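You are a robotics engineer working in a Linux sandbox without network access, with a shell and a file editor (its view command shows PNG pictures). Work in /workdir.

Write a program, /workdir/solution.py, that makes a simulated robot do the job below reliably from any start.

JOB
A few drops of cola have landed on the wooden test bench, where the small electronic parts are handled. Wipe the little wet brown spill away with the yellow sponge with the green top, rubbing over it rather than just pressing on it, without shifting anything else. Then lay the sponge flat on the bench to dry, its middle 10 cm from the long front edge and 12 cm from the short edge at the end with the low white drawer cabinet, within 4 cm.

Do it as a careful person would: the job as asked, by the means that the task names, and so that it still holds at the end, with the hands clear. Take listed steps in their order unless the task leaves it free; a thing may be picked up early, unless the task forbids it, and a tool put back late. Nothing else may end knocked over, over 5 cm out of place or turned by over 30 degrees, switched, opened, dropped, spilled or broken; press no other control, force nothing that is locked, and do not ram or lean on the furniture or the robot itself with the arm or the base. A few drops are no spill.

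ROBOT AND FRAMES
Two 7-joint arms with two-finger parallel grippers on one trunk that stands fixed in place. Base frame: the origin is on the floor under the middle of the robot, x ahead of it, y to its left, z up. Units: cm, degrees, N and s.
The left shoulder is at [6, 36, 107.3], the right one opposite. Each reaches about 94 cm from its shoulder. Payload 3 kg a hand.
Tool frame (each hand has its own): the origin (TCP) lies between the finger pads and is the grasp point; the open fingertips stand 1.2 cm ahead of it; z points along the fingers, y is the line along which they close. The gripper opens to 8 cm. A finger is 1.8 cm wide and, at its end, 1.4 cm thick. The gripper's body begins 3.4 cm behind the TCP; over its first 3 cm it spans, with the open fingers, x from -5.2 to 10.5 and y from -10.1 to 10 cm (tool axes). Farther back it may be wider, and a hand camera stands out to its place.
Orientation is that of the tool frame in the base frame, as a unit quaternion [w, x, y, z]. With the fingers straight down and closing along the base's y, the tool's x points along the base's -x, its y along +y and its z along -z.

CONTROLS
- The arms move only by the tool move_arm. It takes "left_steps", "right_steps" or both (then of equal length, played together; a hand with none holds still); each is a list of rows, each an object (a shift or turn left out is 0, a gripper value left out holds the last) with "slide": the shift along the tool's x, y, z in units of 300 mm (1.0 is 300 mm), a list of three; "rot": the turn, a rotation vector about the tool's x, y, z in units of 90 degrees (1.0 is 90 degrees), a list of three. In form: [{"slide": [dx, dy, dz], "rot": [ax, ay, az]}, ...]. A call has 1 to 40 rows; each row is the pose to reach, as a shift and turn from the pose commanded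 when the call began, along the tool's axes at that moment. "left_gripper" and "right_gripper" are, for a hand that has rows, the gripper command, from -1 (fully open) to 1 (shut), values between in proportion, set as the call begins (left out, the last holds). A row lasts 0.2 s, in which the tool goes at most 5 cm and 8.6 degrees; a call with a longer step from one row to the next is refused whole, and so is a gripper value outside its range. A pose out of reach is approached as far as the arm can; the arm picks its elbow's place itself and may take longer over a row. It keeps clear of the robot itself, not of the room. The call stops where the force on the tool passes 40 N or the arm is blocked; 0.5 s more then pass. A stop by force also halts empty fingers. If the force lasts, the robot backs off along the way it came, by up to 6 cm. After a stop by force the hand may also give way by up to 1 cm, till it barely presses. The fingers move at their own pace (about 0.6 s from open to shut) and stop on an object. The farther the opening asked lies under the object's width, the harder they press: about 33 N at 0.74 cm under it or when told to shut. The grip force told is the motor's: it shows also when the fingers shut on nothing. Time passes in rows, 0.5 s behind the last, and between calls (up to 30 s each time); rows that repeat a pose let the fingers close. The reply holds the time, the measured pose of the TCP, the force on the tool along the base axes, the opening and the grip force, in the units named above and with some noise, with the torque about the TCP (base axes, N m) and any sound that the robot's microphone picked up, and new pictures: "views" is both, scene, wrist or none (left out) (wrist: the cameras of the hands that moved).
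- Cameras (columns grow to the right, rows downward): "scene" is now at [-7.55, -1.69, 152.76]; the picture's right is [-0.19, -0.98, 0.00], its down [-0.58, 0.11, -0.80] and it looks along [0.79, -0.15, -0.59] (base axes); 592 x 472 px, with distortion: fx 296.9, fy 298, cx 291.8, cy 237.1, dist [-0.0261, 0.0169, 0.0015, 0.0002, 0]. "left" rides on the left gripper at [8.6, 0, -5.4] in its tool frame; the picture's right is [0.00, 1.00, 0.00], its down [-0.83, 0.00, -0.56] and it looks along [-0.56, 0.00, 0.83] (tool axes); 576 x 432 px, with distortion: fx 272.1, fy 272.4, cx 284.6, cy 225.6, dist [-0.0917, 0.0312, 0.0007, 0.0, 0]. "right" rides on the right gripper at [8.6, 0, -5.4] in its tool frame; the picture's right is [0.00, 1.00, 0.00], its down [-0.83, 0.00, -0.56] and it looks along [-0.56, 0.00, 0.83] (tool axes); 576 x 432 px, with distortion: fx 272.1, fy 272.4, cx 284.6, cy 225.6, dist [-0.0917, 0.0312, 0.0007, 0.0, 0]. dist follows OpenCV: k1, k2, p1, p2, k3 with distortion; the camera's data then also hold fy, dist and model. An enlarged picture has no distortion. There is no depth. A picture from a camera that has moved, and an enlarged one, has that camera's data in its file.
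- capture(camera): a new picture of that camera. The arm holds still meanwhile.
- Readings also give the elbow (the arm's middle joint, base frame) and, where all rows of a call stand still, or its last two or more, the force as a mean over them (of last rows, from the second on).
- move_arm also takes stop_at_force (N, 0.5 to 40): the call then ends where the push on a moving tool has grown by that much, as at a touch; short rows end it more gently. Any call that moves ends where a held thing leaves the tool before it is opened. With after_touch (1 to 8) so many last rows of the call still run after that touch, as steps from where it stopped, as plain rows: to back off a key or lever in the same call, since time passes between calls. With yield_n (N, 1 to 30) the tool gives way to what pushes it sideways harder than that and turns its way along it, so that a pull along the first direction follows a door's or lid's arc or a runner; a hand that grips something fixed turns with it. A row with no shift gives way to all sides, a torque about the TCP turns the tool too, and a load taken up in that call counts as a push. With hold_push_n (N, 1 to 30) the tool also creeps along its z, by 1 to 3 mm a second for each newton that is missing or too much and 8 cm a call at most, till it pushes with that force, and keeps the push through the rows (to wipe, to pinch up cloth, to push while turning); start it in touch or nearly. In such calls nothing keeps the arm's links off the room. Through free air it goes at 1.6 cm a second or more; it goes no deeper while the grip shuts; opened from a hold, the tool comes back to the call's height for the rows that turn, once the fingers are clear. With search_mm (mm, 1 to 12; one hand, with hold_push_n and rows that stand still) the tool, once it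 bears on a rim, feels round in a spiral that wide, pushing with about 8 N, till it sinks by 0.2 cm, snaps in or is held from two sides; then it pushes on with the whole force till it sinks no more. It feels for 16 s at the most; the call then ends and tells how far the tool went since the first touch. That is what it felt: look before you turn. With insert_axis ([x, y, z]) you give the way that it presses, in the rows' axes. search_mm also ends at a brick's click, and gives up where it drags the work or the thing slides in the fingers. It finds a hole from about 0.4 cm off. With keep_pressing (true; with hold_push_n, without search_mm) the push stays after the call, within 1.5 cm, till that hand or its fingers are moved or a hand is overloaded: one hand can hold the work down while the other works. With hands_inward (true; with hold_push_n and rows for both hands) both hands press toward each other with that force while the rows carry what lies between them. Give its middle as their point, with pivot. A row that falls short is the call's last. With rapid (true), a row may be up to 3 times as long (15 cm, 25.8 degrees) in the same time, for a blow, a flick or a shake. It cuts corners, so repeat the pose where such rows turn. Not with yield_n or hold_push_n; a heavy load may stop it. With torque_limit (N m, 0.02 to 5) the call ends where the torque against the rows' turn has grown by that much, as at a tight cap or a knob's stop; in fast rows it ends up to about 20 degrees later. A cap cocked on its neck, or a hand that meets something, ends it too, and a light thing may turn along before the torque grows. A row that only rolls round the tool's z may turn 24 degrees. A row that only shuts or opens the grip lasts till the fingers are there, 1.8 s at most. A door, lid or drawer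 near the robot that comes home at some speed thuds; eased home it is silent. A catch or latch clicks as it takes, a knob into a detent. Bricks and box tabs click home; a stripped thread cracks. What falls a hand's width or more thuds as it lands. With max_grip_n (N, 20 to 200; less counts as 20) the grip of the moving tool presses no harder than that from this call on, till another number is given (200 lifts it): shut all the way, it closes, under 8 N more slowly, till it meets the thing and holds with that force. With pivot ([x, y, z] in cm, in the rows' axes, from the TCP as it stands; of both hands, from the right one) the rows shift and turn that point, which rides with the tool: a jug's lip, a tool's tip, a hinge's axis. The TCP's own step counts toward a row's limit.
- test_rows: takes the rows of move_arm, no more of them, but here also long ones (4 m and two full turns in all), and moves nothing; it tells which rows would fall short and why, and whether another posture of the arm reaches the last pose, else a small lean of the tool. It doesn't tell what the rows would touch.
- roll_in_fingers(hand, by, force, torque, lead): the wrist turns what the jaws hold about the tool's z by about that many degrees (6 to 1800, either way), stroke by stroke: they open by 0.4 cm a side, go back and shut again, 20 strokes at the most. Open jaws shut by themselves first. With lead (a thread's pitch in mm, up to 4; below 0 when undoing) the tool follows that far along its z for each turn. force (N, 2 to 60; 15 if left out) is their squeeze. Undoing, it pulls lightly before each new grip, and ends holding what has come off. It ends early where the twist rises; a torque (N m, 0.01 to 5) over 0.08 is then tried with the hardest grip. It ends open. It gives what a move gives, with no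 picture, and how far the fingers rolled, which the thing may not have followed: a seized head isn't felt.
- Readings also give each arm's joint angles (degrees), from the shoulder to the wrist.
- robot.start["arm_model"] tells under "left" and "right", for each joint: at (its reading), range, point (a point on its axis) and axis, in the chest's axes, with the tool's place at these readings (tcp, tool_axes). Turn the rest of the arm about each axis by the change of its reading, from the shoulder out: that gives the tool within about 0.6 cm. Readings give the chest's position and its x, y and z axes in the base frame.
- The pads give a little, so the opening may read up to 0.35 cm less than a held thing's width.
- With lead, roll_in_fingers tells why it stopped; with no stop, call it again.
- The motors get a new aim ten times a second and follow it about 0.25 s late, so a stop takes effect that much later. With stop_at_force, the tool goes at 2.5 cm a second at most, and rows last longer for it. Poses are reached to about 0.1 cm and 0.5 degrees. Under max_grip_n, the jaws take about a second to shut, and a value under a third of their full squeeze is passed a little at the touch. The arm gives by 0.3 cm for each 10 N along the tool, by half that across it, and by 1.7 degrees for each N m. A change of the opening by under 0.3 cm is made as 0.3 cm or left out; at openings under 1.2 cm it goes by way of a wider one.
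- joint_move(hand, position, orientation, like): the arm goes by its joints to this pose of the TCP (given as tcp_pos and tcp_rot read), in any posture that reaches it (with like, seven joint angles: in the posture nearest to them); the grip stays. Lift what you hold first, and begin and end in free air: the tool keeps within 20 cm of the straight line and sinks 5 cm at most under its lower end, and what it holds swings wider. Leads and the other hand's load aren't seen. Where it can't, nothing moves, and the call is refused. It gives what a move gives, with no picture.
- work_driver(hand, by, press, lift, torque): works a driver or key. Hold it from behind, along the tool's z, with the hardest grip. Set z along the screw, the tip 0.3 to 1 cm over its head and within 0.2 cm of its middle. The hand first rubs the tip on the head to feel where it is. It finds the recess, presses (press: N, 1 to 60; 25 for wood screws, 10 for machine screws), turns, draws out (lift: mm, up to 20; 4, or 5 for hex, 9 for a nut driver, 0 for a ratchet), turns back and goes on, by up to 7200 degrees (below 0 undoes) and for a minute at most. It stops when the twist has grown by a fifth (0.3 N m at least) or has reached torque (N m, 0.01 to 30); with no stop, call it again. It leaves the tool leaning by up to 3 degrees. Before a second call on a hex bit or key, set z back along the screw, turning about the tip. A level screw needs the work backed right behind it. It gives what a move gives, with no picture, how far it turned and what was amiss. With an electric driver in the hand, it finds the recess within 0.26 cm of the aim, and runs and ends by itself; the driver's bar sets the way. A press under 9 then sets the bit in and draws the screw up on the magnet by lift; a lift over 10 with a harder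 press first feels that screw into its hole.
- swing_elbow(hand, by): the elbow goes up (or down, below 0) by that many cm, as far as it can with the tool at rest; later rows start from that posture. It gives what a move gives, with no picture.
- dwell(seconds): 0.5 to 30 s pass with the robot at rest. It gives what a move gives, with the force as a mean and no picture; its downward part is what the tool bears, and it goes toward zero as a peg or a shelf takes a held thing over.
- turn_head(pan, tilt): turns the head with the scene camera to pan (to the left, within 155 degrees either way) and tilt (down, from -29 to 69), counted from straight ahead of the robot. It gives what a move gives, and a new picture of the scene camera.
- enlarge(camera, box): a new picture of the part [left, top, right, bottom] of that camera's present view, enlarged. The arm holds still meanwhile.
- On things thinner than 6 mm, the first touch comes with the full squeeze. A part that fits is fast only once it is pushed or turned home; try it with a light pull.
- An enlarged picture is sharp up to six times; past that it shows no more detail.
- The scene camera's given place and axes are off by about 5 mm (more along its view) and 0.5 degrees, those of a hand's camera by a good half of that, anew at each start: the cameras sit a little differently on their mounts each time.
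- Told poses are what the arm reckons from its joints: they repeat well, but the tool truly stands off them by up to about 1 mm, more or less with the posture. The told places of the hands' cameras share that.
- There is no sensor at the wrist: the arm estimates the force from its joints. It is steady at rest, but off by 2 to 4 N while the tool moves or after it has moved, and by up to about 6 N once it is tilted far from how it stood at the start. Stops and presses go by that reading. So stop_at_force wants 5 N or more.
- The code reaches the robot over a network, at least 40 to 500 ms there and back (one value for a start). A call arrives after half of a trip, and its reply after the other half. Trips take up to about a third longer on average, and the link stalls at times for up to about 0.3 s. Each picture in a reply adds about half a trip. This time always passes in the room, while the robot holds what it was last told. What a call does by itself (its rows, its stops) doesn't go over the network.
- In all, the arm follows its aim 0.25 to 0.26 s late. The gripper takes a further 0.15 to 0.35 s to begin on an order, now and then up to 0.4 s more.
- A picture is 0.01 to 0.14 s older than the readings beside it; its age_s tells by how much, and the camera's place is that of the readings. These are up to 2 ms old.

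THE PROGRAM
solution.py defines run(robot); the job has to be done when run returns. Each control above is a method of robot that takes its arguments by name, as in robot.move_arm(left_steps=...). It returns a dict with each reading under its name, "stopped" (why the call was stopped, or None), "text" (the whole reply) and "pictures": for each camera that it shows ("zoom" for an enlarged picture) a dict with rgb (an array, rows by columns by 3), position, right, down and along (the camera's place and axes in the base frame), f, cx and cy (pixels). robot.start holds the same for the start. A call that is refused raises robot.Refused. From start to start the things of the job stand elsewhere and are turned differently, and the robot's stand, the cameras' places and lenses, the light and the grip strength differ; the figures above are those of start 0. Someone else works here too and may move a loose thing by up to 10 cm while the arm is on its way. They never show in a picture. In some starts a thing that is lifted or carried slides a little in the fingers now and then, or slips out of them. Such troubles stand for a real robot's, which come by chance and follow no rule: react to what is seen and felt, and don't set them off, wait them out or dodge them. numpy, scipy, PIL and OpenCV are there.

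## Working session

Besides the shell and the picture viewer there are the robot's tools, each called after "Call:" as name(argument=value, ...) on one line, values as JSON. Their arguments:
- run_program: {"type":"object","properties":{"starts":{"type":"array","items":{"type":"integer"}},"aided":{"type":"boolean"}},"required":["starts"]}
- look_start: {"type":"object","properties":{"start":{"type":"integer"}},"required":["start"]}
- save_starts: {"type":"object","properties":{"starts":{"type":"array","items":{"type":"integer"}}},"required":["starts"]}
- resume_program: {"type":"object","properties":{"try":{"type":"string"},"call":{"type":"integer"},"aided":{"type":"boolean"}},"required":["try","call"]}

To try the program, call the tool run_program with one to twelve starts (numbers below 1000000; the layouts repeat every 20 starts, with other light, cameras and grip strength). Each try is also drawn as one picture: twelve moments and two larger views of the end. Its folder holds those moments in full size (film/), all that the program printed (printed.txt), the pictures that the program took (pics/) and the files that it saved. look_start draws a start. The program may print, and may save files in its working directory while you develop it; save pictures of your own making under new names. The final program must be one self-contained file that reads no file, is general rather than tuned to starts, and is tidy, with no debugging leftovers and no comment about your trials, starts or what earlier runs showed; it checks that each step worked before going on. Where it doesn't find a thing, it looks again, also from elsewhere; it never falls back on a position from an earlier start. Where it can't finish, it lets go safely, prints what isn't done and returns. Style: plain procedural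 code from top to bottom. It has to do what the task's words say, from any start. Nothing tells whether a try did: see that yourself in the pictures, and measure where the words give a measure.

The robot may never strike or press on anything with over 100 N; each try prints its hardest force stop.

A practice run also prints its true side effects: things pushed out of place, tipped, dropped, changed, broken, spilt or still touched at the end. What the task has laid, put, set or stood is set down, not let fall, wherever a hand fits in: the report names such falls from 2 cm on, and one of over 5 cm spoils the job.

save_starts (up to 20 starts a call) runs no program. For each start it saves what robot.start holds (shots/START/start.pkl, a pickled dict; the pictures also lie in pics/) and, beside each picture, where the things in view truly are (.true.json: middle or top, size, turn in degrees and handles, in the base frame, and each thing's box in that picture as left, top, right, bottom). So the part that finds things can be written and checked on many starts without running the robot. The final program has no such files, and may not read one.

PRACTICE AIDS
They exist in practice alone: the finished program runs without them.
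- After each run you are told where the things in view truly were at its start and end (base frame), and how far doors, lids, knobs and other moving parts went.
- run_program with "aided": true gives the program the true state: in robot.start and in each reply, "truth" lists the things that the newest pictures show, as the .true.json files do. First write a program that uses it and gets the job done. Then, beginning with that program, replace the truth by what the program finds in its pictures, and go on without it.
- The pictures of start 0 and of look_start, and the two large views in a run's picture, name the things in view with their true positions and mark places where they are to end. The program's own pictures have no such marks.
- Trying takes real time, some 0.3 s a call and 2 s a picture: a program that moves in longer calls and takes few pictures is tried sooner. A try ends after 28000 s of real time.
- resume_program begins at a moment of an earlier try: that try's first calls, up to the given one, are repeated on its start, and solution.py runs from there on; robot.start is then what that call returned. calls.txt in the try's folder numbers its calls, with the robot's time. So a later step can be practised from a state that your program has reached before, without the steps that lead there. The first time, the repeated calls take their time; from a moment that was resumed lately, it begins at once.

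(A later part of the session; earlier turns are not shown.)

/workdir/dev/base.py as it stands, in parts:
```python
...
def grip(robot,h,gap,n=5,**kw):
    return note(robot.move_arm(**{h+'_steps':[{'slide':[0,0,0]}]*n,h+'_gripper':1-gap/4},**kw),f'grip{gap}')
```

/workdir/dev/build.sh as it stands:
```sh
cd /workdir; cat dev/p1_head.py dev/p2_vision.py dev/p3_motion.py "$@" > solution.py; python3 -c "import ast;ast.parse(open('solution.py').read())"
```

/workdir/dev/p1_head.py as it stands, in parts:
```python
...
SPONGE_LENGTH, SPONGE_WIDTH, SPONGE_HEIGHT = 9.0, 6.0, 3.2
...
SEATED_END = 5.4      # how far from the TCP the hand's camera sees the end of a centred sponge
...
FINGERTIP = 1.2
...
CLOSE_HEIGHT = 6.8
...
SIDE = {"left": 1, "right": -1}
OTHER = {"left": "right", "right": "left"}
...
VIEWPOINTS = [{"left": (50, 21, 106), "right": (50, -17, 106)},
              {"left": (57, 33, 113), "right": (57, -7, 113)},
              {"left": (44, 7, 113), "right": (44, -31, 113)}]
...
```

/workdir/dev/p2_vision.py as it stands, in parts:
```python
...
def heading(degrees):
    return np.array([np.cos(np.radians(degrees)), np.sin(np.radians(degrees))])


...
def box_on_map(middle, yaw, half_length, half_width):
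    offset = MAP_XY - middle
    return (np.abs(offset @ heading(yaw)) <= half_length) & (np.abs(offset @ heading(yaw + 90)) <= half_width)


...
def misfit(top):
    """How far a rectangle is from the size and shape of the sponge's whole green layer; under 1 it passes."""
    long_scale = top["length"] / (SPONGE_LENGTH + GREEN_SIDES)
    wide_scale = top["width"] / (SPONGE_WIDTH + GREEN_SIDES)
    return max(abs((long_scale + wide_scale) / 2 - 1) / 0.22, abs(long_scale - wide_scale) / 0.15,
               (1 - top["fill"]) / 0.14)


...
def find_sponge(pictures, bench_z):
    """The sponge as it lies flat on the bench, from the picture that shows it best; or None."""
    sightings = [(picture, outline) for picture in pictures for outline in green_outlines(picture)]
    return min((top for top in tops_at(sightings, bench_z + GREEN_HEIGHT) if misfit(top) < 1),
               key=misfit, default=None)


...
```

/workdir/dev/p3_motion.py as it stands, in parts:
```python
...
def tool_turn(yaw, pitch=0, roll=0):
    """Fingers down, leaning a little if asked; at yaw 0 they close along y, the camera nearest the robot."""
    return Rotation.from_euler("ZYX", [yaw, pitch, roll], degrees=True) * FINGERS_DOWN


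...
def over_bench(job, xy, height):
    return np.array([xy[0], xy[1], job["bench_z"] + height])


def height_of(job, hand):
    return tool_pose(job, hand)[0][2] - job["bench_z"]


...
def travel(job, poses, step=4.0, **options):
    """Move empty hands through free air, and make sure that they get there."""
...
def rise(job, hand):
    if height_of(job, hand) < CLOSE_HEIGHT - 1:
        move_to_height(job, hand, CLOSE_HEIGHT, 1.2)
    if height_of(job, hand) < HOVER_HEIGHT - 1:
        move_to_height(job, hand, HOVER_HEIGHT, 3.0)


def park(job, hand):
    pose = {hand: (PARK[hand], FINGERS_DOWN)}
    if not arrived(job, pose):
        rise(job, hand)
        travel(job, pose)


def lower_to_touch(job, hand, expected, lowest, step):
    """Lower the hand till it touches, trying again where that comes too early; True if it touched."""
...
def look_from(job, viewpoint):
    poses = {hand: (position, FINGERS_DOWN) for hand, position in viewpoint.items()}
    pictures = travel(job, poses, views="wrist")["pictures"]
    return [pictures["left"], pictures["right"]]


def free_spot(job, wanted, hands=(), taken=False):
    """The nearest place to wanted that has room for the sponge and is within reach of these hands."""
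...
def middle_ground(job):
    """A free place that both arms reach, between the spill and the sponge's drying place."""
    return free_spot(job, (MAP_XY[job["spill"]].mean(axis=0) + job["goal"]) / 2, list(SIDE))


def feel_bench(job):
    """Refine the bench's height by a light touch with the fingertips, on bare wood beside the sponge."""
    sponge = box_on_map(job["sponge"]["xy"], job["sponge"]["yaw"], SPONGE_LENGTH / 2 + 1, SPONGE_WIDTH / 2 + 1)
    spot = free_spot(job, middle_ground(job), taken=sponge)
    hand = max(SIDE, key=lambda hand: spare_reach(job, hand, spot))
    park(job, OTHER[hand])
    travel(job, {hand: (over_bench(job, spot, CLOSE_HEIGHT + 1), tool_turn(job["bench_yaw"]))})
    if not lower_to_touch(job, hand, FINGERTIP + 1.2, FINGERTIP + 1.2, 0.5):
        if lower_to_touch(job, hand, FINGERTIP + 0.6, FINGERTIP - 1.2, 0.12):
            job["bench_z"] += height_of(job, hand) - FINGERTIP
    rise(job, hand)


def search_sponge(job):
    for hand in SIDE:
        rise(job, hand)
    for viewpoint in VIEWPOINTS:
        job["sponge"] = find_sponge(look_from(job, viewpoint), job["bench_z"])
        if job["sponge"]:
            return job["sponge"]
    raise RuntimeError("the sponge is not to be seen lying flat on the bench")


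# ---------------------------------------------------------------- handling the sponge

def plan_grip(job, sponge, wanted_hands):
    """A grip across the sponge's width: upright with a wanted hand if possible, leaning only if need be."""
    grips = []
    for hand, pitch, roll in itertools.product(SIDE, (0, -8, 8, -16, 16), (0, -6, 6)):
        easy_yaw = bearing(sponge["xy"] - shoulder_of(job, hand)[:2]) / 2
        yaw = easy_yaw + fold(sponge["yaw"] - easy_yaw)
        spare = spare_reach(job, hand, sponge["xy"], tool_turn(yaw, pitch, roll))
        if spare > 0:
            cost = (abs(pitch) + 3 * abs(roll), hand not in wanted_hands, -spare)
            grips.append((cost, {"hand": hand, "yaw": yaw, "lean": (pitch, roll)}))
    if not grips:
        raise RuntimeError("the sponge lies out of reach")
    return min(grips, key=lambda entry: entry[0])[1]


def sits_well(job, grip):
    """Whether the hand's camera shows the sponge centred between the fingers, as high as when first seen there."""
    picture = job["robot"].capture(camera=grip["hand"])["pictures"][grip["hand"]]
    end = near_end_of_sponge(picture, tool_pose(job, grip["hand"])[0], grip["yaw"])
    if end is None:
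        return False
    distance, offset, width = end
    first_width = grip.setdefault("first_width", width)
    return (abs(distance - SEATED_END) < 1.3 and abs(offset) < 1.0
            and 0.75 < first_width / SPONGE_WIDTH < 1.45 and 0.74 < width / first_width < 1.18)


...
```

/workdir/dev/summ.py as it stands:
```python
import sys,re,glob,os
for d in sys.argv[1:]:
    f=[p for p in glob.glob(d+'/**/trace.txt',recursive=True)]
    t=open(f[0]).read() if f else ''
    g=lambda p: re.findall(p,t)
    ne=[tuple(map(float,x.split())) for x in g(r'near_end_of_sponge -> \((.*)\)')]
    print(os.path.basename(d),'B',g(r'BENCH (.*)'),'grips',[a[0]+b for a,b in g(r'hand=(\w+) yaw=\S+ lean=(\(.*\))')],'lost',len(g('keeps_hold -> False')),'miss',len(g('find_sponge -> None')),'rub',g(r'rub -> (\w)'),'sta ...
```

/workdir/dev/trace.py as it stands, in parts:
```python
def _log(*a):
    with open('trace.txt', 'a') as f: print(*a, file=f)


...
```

View /workdir/dev/m.png

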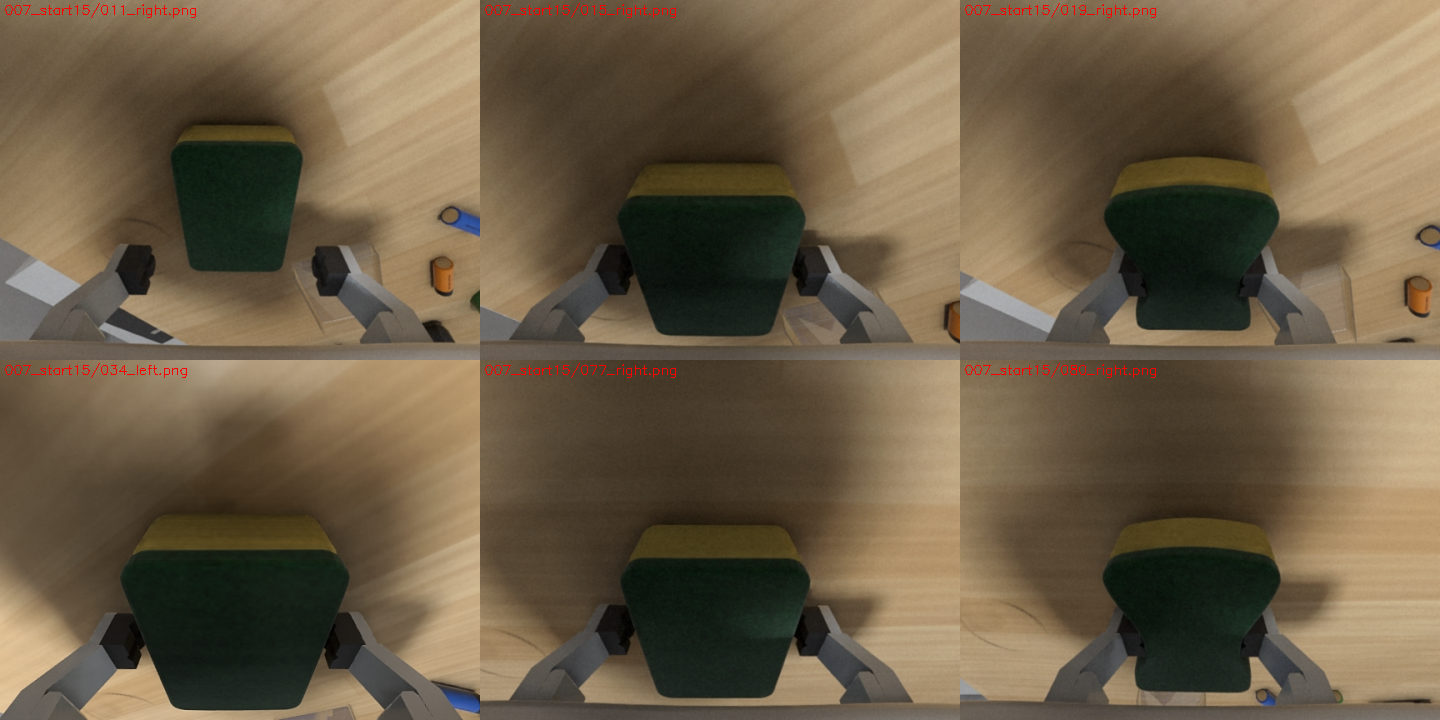

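```bash
cd /workdir && python3 - <<'EOF'
p='dev/p2_vision.py'; s=open(p).read()
s=s.replace("abs((long_scale + wide_scale) / 2 - 1) / 0.22, abs(long_scale - wide_scale) / 0.15,","abs((long_scale + wide_scale) / 2 - 1) / 0.35, abs(long_scale / wide_scale - 1) / 0.15,")
open(p,'w').write(s)

p='dev/p3_motion.py'; s=open(p).read()
s=s.replace('''    first_width = grip.setdefault("first_width", width)
    return (abs(distance - SEATED_END) < 1.3 and abs(offset) < 1.0
            and 0.75 < first_width / SPONGE_WIDTH < 1.45 and 0.74 < width / first_width < 1.18)
''','''    first_width = grip.setdefault("first_width", width)
    return abs(distance - SEATED_END) < 1.3 and abs(offset) < 1.0 and 0.74 < width / first_width < 1.18
''')
old=s[s.index('def feel_bench'):s.index('# ---------------------------------------------------------------- handling the sponge')]
new='''def search_sponge(job):
    for hand in SIDE:
        rise(job, hand)
    for viewpoint in VIEWPOINTS:
        job["sponge"] = find_sponge(look_from(job, viewpoint), job["bench_z"])
        if job["sponge"]:
            return job["sponge"]
    raise RuntimeError("the sponge is not to be seen lying flat on the bench")


def feel_bench(job):
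    """Refine the bench's height by a light touch with the fingertips, on bare wood beside the sponge."""
    for _ in range(3):
        sponge = box_on_map(job["sponge"]["xy"], job["sponge"]["yaw"], SPONGE_LENGTH / 2 + 1, SPONGE_WIDTH / 2 + 1)
        spot = free_spot(job, middle_ground(job), taken=sponge)
        hand = max(SIDE, key=lambda hand: spare_reach(job, hand, spot))
        park(job, OTHER[hand])
        travel(job, {hand: (over_bench(job, spot, CLOSE_HEIGHT + 1), tool_turn(job["bench_yaw"]))})
        blocked = lower_to_touch(job, hand, FINGERTIP + 1.8, FINGERTIP + 1.8, 0.5)
        if not blocked and lower_to_touch(job, hand, FINGERTIP - 1.8, FINGERTIP - 1.8, 0.12):
            job["bench_z"] += height_of(job, hand) - FINGERTIP
            rise(job, hand)
            return
        search_sponge(job)
    raise RuntimeError("the bench was not felt where it was seen")


'''
s=s.replace(old,new)
open(p,'w').write(s)
EOF
cat > dev/hook_lean.py <<'EOF'

# dev hook: pretend shorter arms when the grip is planned for the first time, and a moved sponge
_plan = plan_grip
_spare = spare_reach
def plan_grip(job, sponge, wanted):
    global spare_reach
    if not job.get('leaned'):
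        best = max(_spare(job, h, sponge['xy']) for h in SIDE)
        extra = [1.0, 3.0, 4.5][int(abs(job['robot'].start['left_tcp_pos'][0]) * 100) % 3]
        _log('    EXTRA', extra)
        spare_reach = lambda *a, **k: _spare(*a, **k) - best - extra
    try:
        return _plan(job, sponge, wanted)
    finally:
        spare_reach = _spare
_lift = lift
def lift(job):
    job['leaned'] = True
    return _lift(job)
_feel2 = feel_bench
def feel_bench(job):
    _feel2(job)
    a = job['robot'].start['right_tcp_pos'][0] * 1000
    job['sponge'] = dict(job['sponge'], xy=job['sponge']['xy'] + 9 * heading(110 + a % 140), yaw=job['sponge']['yaw'] + 25)
EOF
sh dev/build.sh dev/trace.py dev/hook_lean.py
```

```text
(no output)
```

Call:
run_program(starts=[24,28,33,36,30,25], aided=true)

```text
start 24: the program ran to its end; ended at 172 s after 79 calls; force stops 0; side effects: none; picture: runs/008_start24/film.png
truly, at the start (base frame, cm): sponge middle [74.1, -2.4, 77.6]; copy button middle [87.4, 42.9, 79.9], slid to -0.0 (shut 0.0, open 0.2)
truly, at the end (base frame, cm): sponge middle [67.6, -7.6, 77.6]
truly, parts that move: copy button slides from 0 (shut) to 2 (open) mm: -0 at the start, -0 to -0 on the way, -0 at the end; cell test button slides from 0 (shut) to 2 (open) mm: -0 at the start, -0 to -0 on the way, -0 at the end; backup drive power switch turns from -12 (shut) to 12 (open) degrees: -12 at the start, -12 to -12 on the way, -12 at the end; charger drain button slides from 0 (shut) to 2 (open) mm: -0 at the start, -0 to -0 on the way, -0 at the end; erase button slides from 0 (shut) to 2 (open) mm: -0 at the start, -0 to -0 on the way, -0 at the end; stop button slides from 0 (shut) to 2 (open) mm: -0 at the start, -0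 to -0 on the way, -0 at the end; record button slides from 0 (shut) to 2 (open) mm: -0 at the start, -0 to -0 on the way, -0 at the end; recorder power switch turns from -12 (shut) to 12 (open) degrees: -12 at the start, -12 to -12 on the way, -12 at the end
Done: the spill is wiped away and the sponge lies flat at its drying place.

start 28: the program ran to its end; ended at 106 s after 55 calls; force stops 0; side effects: none; picture: runs/008_start28/film.png
truly, at the start (base frame, cm): sponge middle [75.3, 6.4, 77.6]
truly, at the end (base frame, cm): sponge middle [66.4, -8.2, 77.6]
truly, parts that move: cell test button slides from 0 (shut) to 2 (open) mm: -0 at the start, -0 to -0 on the way, -0 at the end; copy button slides from 0 (shut) to 2 (open) mm: -0 at the start, -0 to -0 on the way, -0 at the end; backup drive power switch turns from -12 (shut) to 12 (open) degrees: -12 at the start, -12 to -12 on the way, -12 at the end; erase button slides from 0 (shut) to 2 (open) mm: -0 at the start, -0 to -0 on the way, -0 at the end; stop button slides from 0 (shut) to 2 (open) mm: -0 at the start, -0 to -0 on the way, -0 at the end; record button slides from 0 (shut) to 2 (open) mm: -0 at the start, -0 to -0 on the way, -0 at the end; recorder power switch turns from -12 (shut) to 12 (open) degrees: -12 at the start, -12 to -12 on the way, -12 at the end; charger drain button slides from 0 (shut) to 2 (open) mm: -0 at the start, -0 to -0 on the way, -0 at the end
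Done: the spill is wiped away and the sponge lies flat at its drying place.

start 33: the program ran to its end; ended at 125 s after 57 calls; force stops 0; side effects: none; picture: runs/008_start33/film.png
truly, at the start (base frame, cm): sponge middle [74.4, -3.0, 77.6]; copy button middle [87.4, 37.9, 79.9], slid to -0.0 (shut 0.0, open 0.2)
truly, at the end (base frame, cm): sponge middle [67.0, -12.8, 77.6]; test bench top [93.5, 50.0, 76.0], turned -90.0 degrees
truly, parts that move: copy button slides from 0 (shut) to 2 (open) mm: -0 at the start, -0 to -0 on the way, -0 at the end; cell test button slides from 0 (shut) to 2 (open) mm: -0 at the start, -0 to -0 on the way, -0 at the end; cell tester cradle spring contact slides from 0 (shut) to 5 (open) mm: -0 at the start, -0 to -0 on the way, -0 at the end; charger drain button slides from 0 (shut) to 2 (open) mm: -0 at the start, -0 to -0 on the way, -0 at the end; backup drive power switch turns from -12 (shut) to 12 (open) degrees: -12 at the start, -12 to -12 on the way, -12 at the end; left charger bay spring contact slides from 0 (shut) to 5 (open) mm: -0 at the start, -0 to -0 on the way, -0 at the end; stop button slides from 0 (shut) to 2 (open) mm: -0 at the start, -0 to -0 on the way, -0 at the end; record button slides from 0 (shut) to 2 (open) mm: -0 at the start, -0 to -0 on the way, -0 at the end
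Done: the spill is wiped away and the sponge lies flat at its drying place.

start 36: the program ran to its end; ended at 167 s after 86 calls; force stops 0; side effects: none; picture: runs/008_start36/film.png
truly, at the start (base frame, cm): sponge middle [77.3, -8.4, 77.6]; copy button middle [87.4, 37.9, 79.9], slid to -0.0 (shut 0.0, open 0.2); cell tester cradle spring contact middle [90.7, 27.0, 79.0], slid to -0.0 (shut 0.0, open 0.5); green AA cell middle [89.0, 16.5, 76.7], turned -76.0 degrees; cell test button middle [92.0, 23.6, 78.5], slid to -0.0 (shut 0.0, open 0.2); card backup drive middle [89.5, 37.5, 77.8], turned -101.0 degrees; backup drive power switch middle [89.6, 40.8, 80.0], turned to -12.0 degrees (shut -12.0, open 12.0); blue AA cell middle [88.0, 9.2, 76.7], turned -55.0 degrees; red memory card middle [91.3, 37.1, 79.5], turned -101.0 degrees; cell tester middle [93.5, 25.5, 77.6], turned -80.0 degrees; white AA cell middle [93.5, 12.5, 76.7], turned -112.0 degrees
truly, at the end (base frame, cm): sponge middle [67.5, -13.2, 77.6]; test bench top [93.5, 50.0, 76.0], turned -90.0 degrees
truly, parts that move: copy button slides from 0 (shut) to 2 (open) mm: -0 at the start, -0 to -0 on the way, -0 at the end; cell tester cradle spring contact slides from 0 (shut) to 5 (open) mm: -0 at the start, -0 to -0 on the way, -0 at the end; cell test button slides from 0 (shut) to 2 (open) mm: -0 at the start, -0 to -0 on the way, -0 at the end; backup drive power switch turns from -12 (shut) to 12 (open) degrees: -12 at the start, -12 to -12 on the way, -12 at the end; charger drain button slides from 0 (shut) to 2 (open) mm: -0 at the start, -0 to -0 on the way, -0 at the end; erase button slides from 0 (shut) to 2 (open) mm: -0 at the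 start, -0 to -0 on the way, -0 at the end; stop button slides from 0 (shut) to 2 (open) mm: -0 at the start, -0 to -0 on the way, -0 at the end; record button slides from 0 (shut) to 2 (open) mm: -0 at the start, -0 to -0 on the way, -0 at the end
Done: the spill is wiped away and the sponge lies flat at its drying place.

start 30: the program ran to its end; ended at 151 s after 81 calls; force stops 0; side effects: none; picture: runs/008_start30/film.png
truly, at the start (base frame, cm): sponge middle [79.6, -12.7, 77.6]; copy button middle [87.4, 32.9, 79.9], slid to -0.0 (shut 0.0, open 0.2); backup drive power switch middle [89.6, 35.8, 80.0], turned to -12.0 degrees (shut -12.0, open 12.0); card backup drive middle [89.5, 32.5, 77.8], turned -101.0 degrees; red memory card middle [91.3, 32.2, 79.5], turned -101.0 degrees; cell test button middle [92.0, 18.6, 78.5], slid to -0.0 (shut 0.0, open 0.2); green AA cell middle [89.0, 11.5, 76.7], turned -76.0 degrees; cell tester middle [93.5, 20.5, 77.6], turned -80.0 degrees; record button middle [88.6, 47.9, 80.5], slid to -0.0 (shut 0.0, open 0.2)
truly, at the end (base frame, cm): sponge middle [66.9, -17.6, 77.6]; test bench top [93.5, 45.0, 76.0], turned -90.0 degrees
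truly, parts that move: copy button slides from 0 (shut) to 2 (open) mm: -0 at the start, -0 to -0 on the way, -0 at the end; backup drive power switch turns from -12 (shut) to 12 (open) degrees: -12 at the start, -12 to -12 on the way, -12 at the end; cell test button slides from 0 (shut) to 2 (open) mm: -0 at the start, -0 to -0 on the way, -0 at the end; record button slides from 0 (shut) to 2 (open) mm: -0 at the start, -0 to -0 on the way, -0 at the end; charger drain button slides from 0 (shut) to 2 (open) mm: -0 at the start, -0 to -0 on the way, -0 at the end; cell tester cradle spring contact slides from 0 (shut) to 5 (open) mm: -0 at the start, -0 to -0 on the way, -0 at the end; erase button slides from 0 (shut) to 2 (open) mm: -0 at the start, -0 to -0 on the way, -0 at the end; stop button slides from 0 (shut) to 2 (open) mm: -0 at the start, -0 to -0 on the way, -0 at the end
Done: the spill is wiped away and the sponge lies flat at its drying place.

start 25: the program ran to its end; ended at 150 s after 83 calls; force stops 0; side effects: none; picture: runs/008_start25/film.png
truly, at the start (base frame, cm): sponge middle [77.5, -12.8, 77.6]; copy button middle [87.4, 32.9, 79.9], slid to -0.0 (shut 0.0, open 0.2); clear adapter pack middle [91.5, -7.5, 76.8], turned -99.0 degrees; cell tester cradle spring contact middle [90.7, 22.0, 79.0], slid to -0.0 (shut 0.0, open 0.5); green AA cell middle [89.0, 11.5, 76.7], turned -76.0 degrees; card backup drive middle [89.5, 32.5, 77.8], turned -101.0 degrees; cell test button middle [92.0, 18.6, 78.5], slid to -0.0 (shut 0.0, open 0.2); blue AA cell middle [88.0, 4.2, 76.7], turned -55.0 degrees; backup drive power switch middle [89.6, 35.8, 80.0], turned to -12.0 degrees (shut -12.0, open 12.0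)
truly, at the end (base frame, cm): sponge middle [67.2, -17.5, 77.6]; test bench top [93.5, 45.0, 76.0], turned -90.0 degrees
truly, parts that move: copy button slides from 0 (shut) to 2 (open) mm: -0 at the start, -0 to -0 on the way, -0 at the end; cell tester cradle spring contact slides from 0 (shut) to 5 (open) mm: -0 at the start, -0 to -0 on the way, -0 at the end; cell test button slides from 0 (shut) to 2 (open) mm: -0 at the start, -0 to -0 on the way, -0 at the end; backup drive power switch turns from -12 (shut) to 12 (open) degrees: -12 at the start, -12 to -12 on the way, -12 at the end; charger drain button slides from 0 (shut) to 2 (open) mm: -0 at the start, -0 to -0 on the way, -0 at the end; stop button slides from 0 (shut) to 2 (open) mm: -0 at the start, -0 to -0 on the way, -0 at the end; record button slides from 0 (shut) to 2 (open) mm: -0 at the start, -0 to -0 on the way, -0 at the end; recorder power switch turns from -12 (shut) to 12 (open) degrees: -12 at the start, -12 to -12 on the way, -12 at the end
Done: the spill is wiped away and the sponge lies flat at its drying place.
```

```bash
cd /workdir && python3 dev/summ.py runs/008_*; for s in 24 36; do echo == $s; cat $(find runs/008_start$s -name trace.txt) | cut -c1-150 | grep -v "free_spot\|find_corner\|find_spill" | head -62; done
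```

```text
008_start24 B ['76.09 76.04 GOAL [67.6  -7.54]'] grips ['r(-8 0)', 'r(-8 0)', 'l(0 0)', 'l(0 0)'] lost 0 miss 0 rub ['F', 'T'] stain ['0.011'] end (5.176, 6.037) w (5.488, 6.196) q4 67.3 Done:
008_start25 B ['75.78 76.03 GOAL [ 66.82 -17.63]'] grips ['r(-16 0)', 'r(-16 6)', 'r(0 0)', 'l(0 0)', 'r(0 0)'] lost 1 miss 0 rub ['T'] stain ['0.016'] end (5.221, 6.738) w (4.769, 6.577) q4 70.0 Done:
008_start28 B ['75.99 76.02 GOAL [66.65 -8.12]'] grips ['l(-16 0)', 'l(-16 6)', 'l(0 0)'] lost 1 miss 0 rub ['T'] stain ['0.017'] end (5.206, 6.744) w (4.772, 6.008) q4 71.3 Done:
008_start30 B ['76.14 76.04 GOAL [ 66.82 -17.53]'] grips ['r(0 6)', 'r(-16 0)', 'l(0 0)', 'r(0 0)', 'r(0 0)'] lost 2 miss 0 rub ['T'] stain ['0.017'] end (5.124, 6.714) w (4.527, 5.862) q4 66.4 Done:
008_start33 B ['75.92 76.04 GOAL [ 66.75 -12.78]'] grips ['r(0 6)', 'r(-8 0)', 'l(0 0)'] lost 0 miss 0 rub ['T'] stain ['0.023'] end (5.215, 6.088) w (5.513, 6.205) q4 54.5 Done:
008_start36 B ['75.3 76.07 GOAL [ 67.23 -13.17]'] grips ['l(-16 0)', 'r(-16 6)', 'r(0 0)', 'l(0 0)', 'r(0 0)'] lost 1 miss 0 rub ['T'] stain ['0.02'] end (5.149, 6.753) w (4.559, 5.91) q4 64.5 Done:
== 24
1.4 L [49.98, 20.95, 105.98] F[0.1, -0.4, -0.6] gap 8.0 0.0 q4 135.2 R [49.95, -17.02, 106.05] F[-0.3, -0.9, -0.6] gap 8.0 0.1 q4 132.8 {'views': 'wri
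    TRUE [74.1, -2.4, 77.6]
    triangulate_bench_height -> 76.09
    find_sponge -> {xy=[73.97, -2.31] yaw=-37.838 length=9.626 width=6.198 fill=0.936}
4.2 R [42.12, -42.11, 105.95] F[0.9, -0.7, 0.6] gap 8.0 0.1 q4 151.2   
6.6 L [67.86, 9.15, 83.94] F[-1.3, -1.4, 0.6] gap 8.0 0.0 q4 97.6   
9.4 L [67.87, 9.13, 79.12] F[0.5, -1.3, -0.2] gap 8.0 0.1 q4 96.6 {'stop_at_force': 6}  
14.2 L [67.89, 9.15, 77.24] F[-0.9, -0.8, 0.2] gap 8.0 0.2 q4 95.7 {'stop_at_force': 6} stopped in row 19 (left hand): the force on the tool changed b
15.8 L [67.9, 9.15, 77.24] F[-0.4, -0.5, -0.4] gap 8.0 0.1 q4 95.6 {'stop_at_force': 6} stopped in row 4 (left hand): the force on the tool changed by
17.6 L [67.8, 9.16, 82.82] F[-1.3, -1.3, -1.4] gap 8.0 0.0 q4 97.7   
19.1 L [67.82, 9.18, 91.05] F[0.2, -2.2, -2.3] gap 8.0 0.1 q4 97.6   
    BENCH 76.09 76.04 GOAL [67.6  -7.54]
    EXTRA 1.0
    plan_grip -> {hand=right yaw=-12.838 lean=(-8 0)}
22.3 L [41.98, 41.93, 106.02] F[1.0, -2.9, -2.4] gap 8.0 0.2 q4 151.6   
26.3 R [65.16, -4.01, 91.06] F[0.1, 0.4, 1.7] gap 8.0 0.0 q4 103.4 {'views': 'wrist'}  
    TRUE [74.1, -2.4, 77.6]
    find_sponge -> {xy=[74.59, -2.32] yaw=-38.163 length=9.724 width=6.619 fill=0.956}
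    EXTRA 1.0
    plan_grip -> {hand=right yaw=-38.163 lean=(-8 0)}
28.9 R [74.56, -2.27, 91.11] F[-0.1, -1.6, -0.9] gap 8.0 0.1 q4 71.2 {'views': 'wrist'}  
    TRUE [74.1, -2.4, 77.6]
    find_sponge -> {xy=[74.64, -2.5] yaw=-38.191 length=9.522 width=6.448 fill=0.966}
30.6 R [74.68, -2.48, 82.81] F[1.0, -0.5, -1.4] gap 8.0 0.0 q4 71.6 {'views': 'wrist'}  
    TRUE [74.1, -2.4, 77.6]
    find_sponge -> {xy=[74.55, -2.42] yaw=-38.152 length=9.737 width=6.465 fill=0.972}
31.7 R [74.53, -2.4, 81.89] F[-0.3, -2.0, 1.1] gap 8.0 0.1 q4 71.6   
34.3 R [74.58, -2.41, 78.5] F[1.7, -0.9, 1.8] gap 8.0 0.1 q4 69.8 {'stop_at_force': 6}  
    near_end_of_sponge -> (5.61 0.003 5.932)
36.3 R [74.54, -2.4, 78.6] F[0.8, -0.5, 3.8] gap 4.15 6.8 q4 70.2 {'right_gripper': -0.050000000000000044} stopped in row 2 (right hand): the held thi
37.7 R [74.59, -2.4, 80.83] F[0.3, -1.9, -0.5] gap 4.14 6.6 q4 71.1   
    near_end_of_sponge -> (6.037 0.209 5.488)
    keeps_hold -> True
40.0 R [69.96, 6.0, 80.78] F[2.3, -0.1, 0.1] gap 4.14 6.9 q4 69.0   
    near_end_of_sponge -> (5.92 0.22 5.567)
    keeps_hold -> True
43.9 R [70.07, 6.08, 78.42] F[0.7, -2.8, 3.6] gap 4.16 7.3 q4 67.3 {'stop_at_force': 6} stopped in row 13 (right hand): the force on the tool changed 
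46.0 R [69.97, 6.05, 78.35] F[1.5, -0.3, 0.5] gap 7.96 0.0 q4 67.7 {'right_gripper': -1.0}  
47.6 R [69.96, 6.03, 82.73] F[0.1, -1.5, -0.1] gap 7.96 0.1 q4 69.8   
49.0 R [69.97, 6.04, 91.16] F[1.3, 0.6, -0.2] gap 7.96 0.0 q4 69.9   
    put_down -> None
    plan_grip -> {hand=left yaw=-38.292 lean=(0 0)}
52.8 R [42.02, -41.95, 105.99] F[0.2, -0.1, 0.2] gap 7.96 0.1 q4 151.5   
56.0 L [69.98, 6.03, 91.01] F[-0.3, -1.9, -0.9] gap 8.0 0.1 q4 87.6 {'views': 'wrist'}  
    TRUE [69.7, 6.3, 77.6]
    find_sponge -> {xy=[69.98, 6.22] yaw=-38.427 length=9.435 width=6.446 fill=0.973}
57.6 L [70.03, 6.27, 82.98] F[0.8, -2.7, -1.2] gap 8.0 0.2 q4 88.4 {'views': 'wrist'}  
    TRUE [69.7, 6.3, 77.6]
    find_sponge -> {xy=[70.02, 6.17] yaw=-38.365 length=9.633 width=6.494 fill=0.965}
58.7 L [70.02, 6.1, 81.79] F[-1.0, -1.9, 0.0] gap 8.0 0.0 q4 87.6   
61.3 L [70.03, 6.15, 78.52] F[0.8, -4.3, -1.9] gap 8.0 0.1 q4 86.4 {'stop_at_force': 6}  
    near_end_of_sponge -> (5.329 0.052 6.025)
63.3 L [70.07, 6.14, 78.6] F[0.4, -3.9, 1.1] gap 3.46 9.2 q4 86.5 {'left_gripper': -0.050000000000000044} stopped in row 2 (left hand): the held thing
64.4 L [70.05, 6.15, 78.69] F[0.7, -4.1, 0.5] gap 3.46 8.9 q4 86.6 {'left_gripper': -0.050000000000000044} stopped in row 3 (left hand): the held thin
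65.3 L [70.04, 6.16, 78.68] F[0.8, -3.8, -0.5] gap 4.2 6.9 q4 86.6 {'left_gripper': -0.050000000000000044} stopped in row 2 (left hand): the held thin
66.8 L [70.03, 6.16, 80.82] F[0.3, -1.2, -1.2] gap 4.19 6.4 q4 87.5   
    near_end_of_sponge -> (5.585 0.157 5.669)
    keeps_hold -> True
71.4 L [72.27, 39.54, 80.85] F[0.7, -2.1, -1.9] gap 4.19 6.2 q4 100.1   
    near_end_of_sponge -> (5.554 0.144 5.68)
    keeps_hold -> True
75.2 R [68.37, -3.27, 101.02] F[-0.1, -1.8, 0.4] gap 7.96 0.0 q4 83.7 {'views': 'wrist'}  
== 36
1.2 L [49.96, 20.99, 105.98] F[2.8, -1.0, 0.5] gap 8.01 0.1 q4 135.5 R [49.97, -16.96, 105.99] F[-0.1, 0.9, 1.2] gap 8.01 0.1 q4 132.6 {'views': 'wris
    TRUE [77.3, -8.4, 77.6]
    triangulate_bench_height -> 75.295
    find_sponge -> {xy=[78.01, -8.6] yaw=-48.512 length=9.565 width=6.083 fill=0.932}
3.6 R [42.02, -42.07, 105.89] F[-1.5, 1.0, -0.3] gap 8.01 0.0 q4 151.6   
7.0 L [69.86, 0.87, 83.18] F[1.1, -2.1, 0.2] gap 8.01 0.1 q4 80.5   
10.5 L [69.78, 0.74, 78.26] F[2.6, -0.4, 1.4] gap 8.01 0.1 q4 79.0 {'stop_at_force': 6}  
13.6 L [69.8, 0.76, 77.27] F[1.5, -1.3, 0.8] gap 8.01 0.1 q4 78.5 {'stop_at_force': 6} stopped in row 12 (left hand): the force on the tool changed by
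15.2 L [69.81, 0.76, 77.27] F[2.0, -1.3, 0.9] gap 8.01 0.0 q4 78.4 {'stop_at_force': 6} stopped in row 4 (left hand): the force on the tool changed by
16.9 L [69.76, 0.8, 82.78] F[0.8, -2.4, -0.5] gap 8.01 0.1 q4 80.7   
18.2 L [69.8, 0.82, 91.06] F[0.5, 0.4, -0.7] gap 8.01 0.1 q4 80.6   
    BENCH 75.3 76.07 GOAL [ 67.23 -13.17]
    EXTRA 3.0
    plan_grip -> {hand=left yaw=-23.512 lean=(-16 0)}
19.9 L [72.17, -1.7, 91.15] F[-0.1, -0.5, 0.0] gap 8.01 0.0 q4 87.6 {'views': 'wrist'}  
    TRUE [77.3, -8.4, 77.6]
    find_sponge -> {xy=[77.56, -8.43] yaw=-48.327 length=9.57 width=6.253 fill=0.956}
    EXTRA 3.0
    plan_grip -> {hand=right yaw=-48.327 lean=(-16 6)}
23.4 L [42.11, 41.99, 105.98] F[0.4, -1.7, 2.0] gap 8.01 0.0 q4 151.6   
26.7 R [77.56, -8.56, 91.13] F[-0.2, 1.0, -2.8] gap 8.01 0.2 q4 80.3 {'views': 'wrist'}  
    TRUE [77.3, -8.4, 77.6]
    find_sponge -> {xy=[77.27, -8.44] yaw=-48.947 length=9.455 width=6.404 fill=0.968}
28.1 R [77.24, -8.4, 82.81] F[-0.5, -0.8, -0.8] gap 8.01 0.0 q4 80.0 {'views': 'wrist'}  
    TRUE [77.3, -8.4, 77.6]
    find_sponge -> {xy=[77.08, -8.26] yaw=-48.526 length=9.609 width=6.356 fill=0.958}
29.1 R [77.11, -8.33, 81.81] F[-0.4, 0.4, -2.0] gap 8.01 0.0 q4 80.1   
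31.5 R [77.06, -8.32, 78.63] F[0.3, 0.8, -0.8] gap 8.01 0.1 q4 78.6 {'stop_at_force': 6}  
    near_end_of_sponge -> (6.309 -0.032 5.151)
33.9 R [77.08, -8.3, 78.67] F[0.2, -0.4, -0.3] gap 4.37 6.0 q4 78.2 {'right_gripper': -0.050000000000000044}  
35.1 R [77.1, -8.34, 80.77] F[1.0, 0.1, -1.4] gap 4.35 5.7 q4 79.1   
    near_end_of_sponge -> (6.753 -0.037 4.559)
38.9 R [77.22, -8.24, 78.45] F[-0.8, -0.8, 2.4] gap 4.27 6.5 q4 77.7 {'stop_at_force': 6} stopped in row 13 (right hand): the force on the tool change
41.0 R [77.11, -8.27, 78.27] F[-0.1, -1.0, -2.2] gap 7.96 0.2 q4 78.0 {'right_gripper': -1.0}  
42.4 R [77.08, -8.31, 82.84] F[0.0, 0.0, -0.6] gap 7.96 0.0 q4 80.4   
43.9 R [77.06, -8.28, 91.14] F[0.2, -1.1, -0.3] gap 7.96 0.0 q4 81.3   
    put_down -> None
    keeps_hold -> False
    plan_grip -> {hand=right yaw=-48.526 lean=(0 0)}
45.1 R [77.09, -8.21, 91.06] F[-0.4, 0.2, 0.5] gap 7.96 0.0 q4 66.4 {'views': 'wrist'}  
    TRUE [77.4, -8.4, 77.6]
    find_sponge -> {xy=[77.2, -8.32] yaw=-48.145 length=9.323 width=6.35 fill=0.975}
46.5 R [77.29, -8.39, 82.92] F[-2.0, -0.6, -0.5] gap 7.96 0.1 q4 66.3 {'views': 'wrist'}  
    TRUE [77.4, -8.4, 77.6]
    find_sponge -> {xy=[77.26, -8.35] yaw=-47.93 length=9.496 width=6.382 fill=0.971}
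47.5 R [77.2, -8.3, 81.83] F[-0.2, 0.6, -0.6] gap 7.96 0.0 q4 66.0   
49.9 R [77.2, -8.31, 78.54] F[-2.2, 1.6, 0.2] gap 7.96 0.1 q4 64.5 {'stop_at_force': 6}  
    near_end_of_sponge -> (5.226 0.063 5.91)
52.2 R [77.22, -8.34, 78.62] F[-2.2, 1.8, 2.5] gap 4.33 6.4 q4 64.5 {'right_gripper': -0.050000000000000044}  
53.5 R [77.18, -8.33, 80.78] F[-0.5, 0.4, -0.8] gap 4.32 5.7 q4 65.8   
    near_end_of_sponge -> (5.567 -0.027 5.406)
    keeps_hold -> True
55.6 R [69.89, 0.78, 80.91] F[-0.2, 0.8, -2.9] gap 4.32 6.1 q4 77.2   
    near_end_of_sponge -> (5.646 -0.068 5.419)
    keeps_hold -> True
59.0 R [69.83, 0.8, 78.61] F[-1.3, 1.2, 1.7] gap 4.33 6.4 q4 76.0 {'stop_at_force': 6} stopped in row 12 (right hand): the force on the tool changed b
61.0 R [69.8, 0.79, 78.56] F[-2.6, 1.7, 1.6] gap 8.01 0.1 q4 76.1 {'right_gripper': -1.0}  
62.5 R [69.78, 0.79, 82.86] F[-1.2, 0.5, -0.8] gap 8.01 0.0 q4 77.8   
63.8 R [69.81, 0.77, 91.07] F[-0.9, 0.6, -0.3] gap 8.01 0.0 q4 77.6   
    put_down -> None
    plan_grip -> {hand=left yaw=-47.902 lean=(0 0)}
67.2 R [42.17, -42.04, 105.94] F[-0.5, 0.5, -1.2] gap 8.01 0.0 q4 151.3   
```

```bash
cd /workdir && cat $(find runs/008_start24 -name trace.txt) | cut -c1-230 | grep -v "free_spot\|find_corner\|find_spill" | sed -n 62,100p; grep -n "left the tool" $(find runs/008_start24 -name trace.txt) | cut -c1-250; sed -n 25,34p runs/008_start24/calls.txt | cut -c1-300
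```

```text
75.2 R [68.37, -3.27, 101.02] F[-0.1, -1.8, 0.4] gap 7.96 0.0 q4 83.7 {'views': 'wrist'}  
    TRUE [72.0, 39.6, 79.7]
    plan_strokes -> (0.343 ([72.28, 25.0] [72.34, 14.54] [73.08, 25.01] [73.14, 14.54] [72.28, 25.0] [71.54, 14.53] [71.48, 25.0] [72.34, 14.54] [72.28, 25.0]))
78.7 R [41.89, -41.98, 105.87] F[1.2, 0.5, 0.7] gap 7.96 0.0 q4 151.9   
81.1 L [72.34, 25.08, 80.9] F[-0.9, 2.2, -1.5] gap 4.19 6.5 q4 97.7   
    near_end_of_sponge -> (5.58 0.107 5.652)
    keeps_hold -> True
85.2 L [72.4, 24.98, 78.42] F[-0.5, -1.4, 3.0] gap 3.49 9.5 q4 97.0 {'stop_at_force': 6} stopped in row 14 (left hand): the force on the tool changed by as much as was asked; the  
89.4 L [73.11, 23.96, 78.11] F[-0.1, -1.2, 2.4] gap 4.35 6.7 q4 94.3 {'hold_push_n': 7.0} stopped in row 16 (left hand): the held thing left the tool; the commanded pose is now the 
90.6 L [73.17, 23.92, 77.92] F[-0.9, -1.5, 6.4] gap 4.35 7.1 q4 94.2 {'stop_at_force': 6}  
94.0 L [73.21, 23.87, 78.18] F[0.5, -1.4, -1.4] gap 8.0 0.0 q4 94.2 {'left_gripper': -1.0}  
95.8 L [73.07, 23.97, 82.12] F[-0.1, -2.1, 0.0] gap 8.0 0.2 q4 95.9   
97.2 L [73.14, 23.93, 91.04] F[0.3, -2.0, -2.2] gap 8.0 0.1 q4 95.6   
    put_down -> None
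    rub -> False
    plan_grip -> {hand=left yaw=0.458 lean=(0 0)}
98.2 L [73.2, 23.87, 91.05] F[-0.2, -1.2, -1.3] gap 8.0 0.1 q4 94.6 {'views': 'wrist'}  
    TRUE [72.8, 23.9, 77.6]
    find_sponge -> {xy=[73.1, 24.02] yaw=0.945 length=9.437 width=6.421 fill=0.968}
99.7 L [73.18, 24.06, 82.8] F[-0.6, -3.2, -1.9] gap 8.0 0.1 q4 95.5 {'views': 'wrist'}  
    TRUE [72.8, 23.9, 77.6]
    find_sponge -> {xy=[73.15, 24.08] yaw=1.094 length=9.571 width=6.48 fill=0.971}
100.9 L [73.16, 24.0, 81.91] F[0.6, -2.6, -2.3] gap 8.0 0.2 q4 95.2   
103.5 L [73.15, 24.03, 78.51] F[0.5, -1.5, 0.3] gap 8.0 0.0 q4 94.1 {'stop_at_force': 6}  
    near_end_of_sponge -> (5.239 0.09 6.062)
105.3 L [73.17, 24.04, 78.57] F[0.3, -1.8, 1.3] gap 4.18 6.9 q4 94.1 {'left_gripper': -0.050000000000000044} stopped in row 1 (left hand): the held thing left the tool; the commanded pose is now the  
106.7 L [73.17, 24.08, 80.84] F[-1.4, -0.7, -1.9] gap 4.16 6.6 q4 94.8   
    near_end_of_sponge -> (5.543 0.155 5.624)
    keeps_hold -> True
109.6 L [72.2, 39.52, 80.87] F[-1.0, -2.0, -3.2] gap 4.16 6.1 q4 100.2   
    near_end_of_sponge -> (5.517 0.218 5.626)
    keeps_hold -> True
113.3 R [68.22, -3.21, 101.04] F[-0.7, -0.4, 2.0] gap 7.96 0.0 q4 83.8 {'views': 'wrist'}  
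    TRUE [71.9, 39.5, 79.6]
    plan_strokes -> (0.343 ([72.28, 25.0] [72.34, 14.54] [73.08, 25.01] [73.14, 14.54] [72.28, 25.0] [71.54, 14.53] [71.48, 25.0] [72.34, 14.54] [72.28, 25.0]))
117.0 R [42.23, -42.19, 105.88] F[-0.7, -1.3, -0.4] gap 7.96 0.1 q4 151.2   
119.4 L [72.26, 25.06, 80.74] F[1.0, -0.9, -0.8] gap 4.16 6.4 q4 97.8   
    near_end_of_sponge -> (5.581 0.149 5.604)
    keeps_hold -> True
38:36.3 R [74.54, -2.4, 78.6] F[0.8, -0.5, 3.8] gap 4.15 6.8 q4 70.2 {'right_gripper': -0.050000000000000044} stopped in row 2 (right hand): the held thing left the tool; the commanded pose is now the 
62:63.3 L [70.07, 6.14, 78.6] F[0.4, -3.9, 1.1] gap 3.46 9.2 q4 86.5 {'left_gripper': -0.050000000000000044} stopped in row 2 (left hand): the held thing left the tool; the commanded pose is now the  
63:64.4 L [70.05, 6.15, 78.69] F[0.7, -4.1, 0.5] gap 3.46 8.9 q4 86.6 {'left_gripper': -0.050000000000000044} stopped in row 3 (left hand): the held thing left the tool; the commanded pose is now the  
64:65.3 L [70.04, 6.16, 78.68] F[0.8, -3.8, -0.5] gap 4.2 6.9 q4 86.6 {'left_gripper': -0.050000000000000044} stopped in row 2 (left hand): the held thing left the tool; the commanded pose is now the  
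80:89.4 L [73.11, 23.96, 78.11] F[-0.1, -1.2, 2.4] gap 4.35 6.7 q4 94.3 {'hold_push_n': 7.0} stopped in row 16 (left hand): the held thing left the tool; the commanded pose is now the 
97:105.3 L [73.17, 24.04, 78.57] F[0.3, -1.8, 1.3] gap 4.18 6.9 q4 94.1 {'left_gripper': -0.050000000000000044} stopped in row 1 (left hand): the held thing left the tool; the commanded pose is now the  
25 52.8 s move_arm
26 56.0 s move_arm
27 57.6 s move_arm
28 58.7 s move_arm
29 61.3 s move_arm
30 61.6 s capture
31 63.3 s move_arm
32 64.4 s move_arm
33 65.3 s move_arm
34 66.8 s move_arm
```

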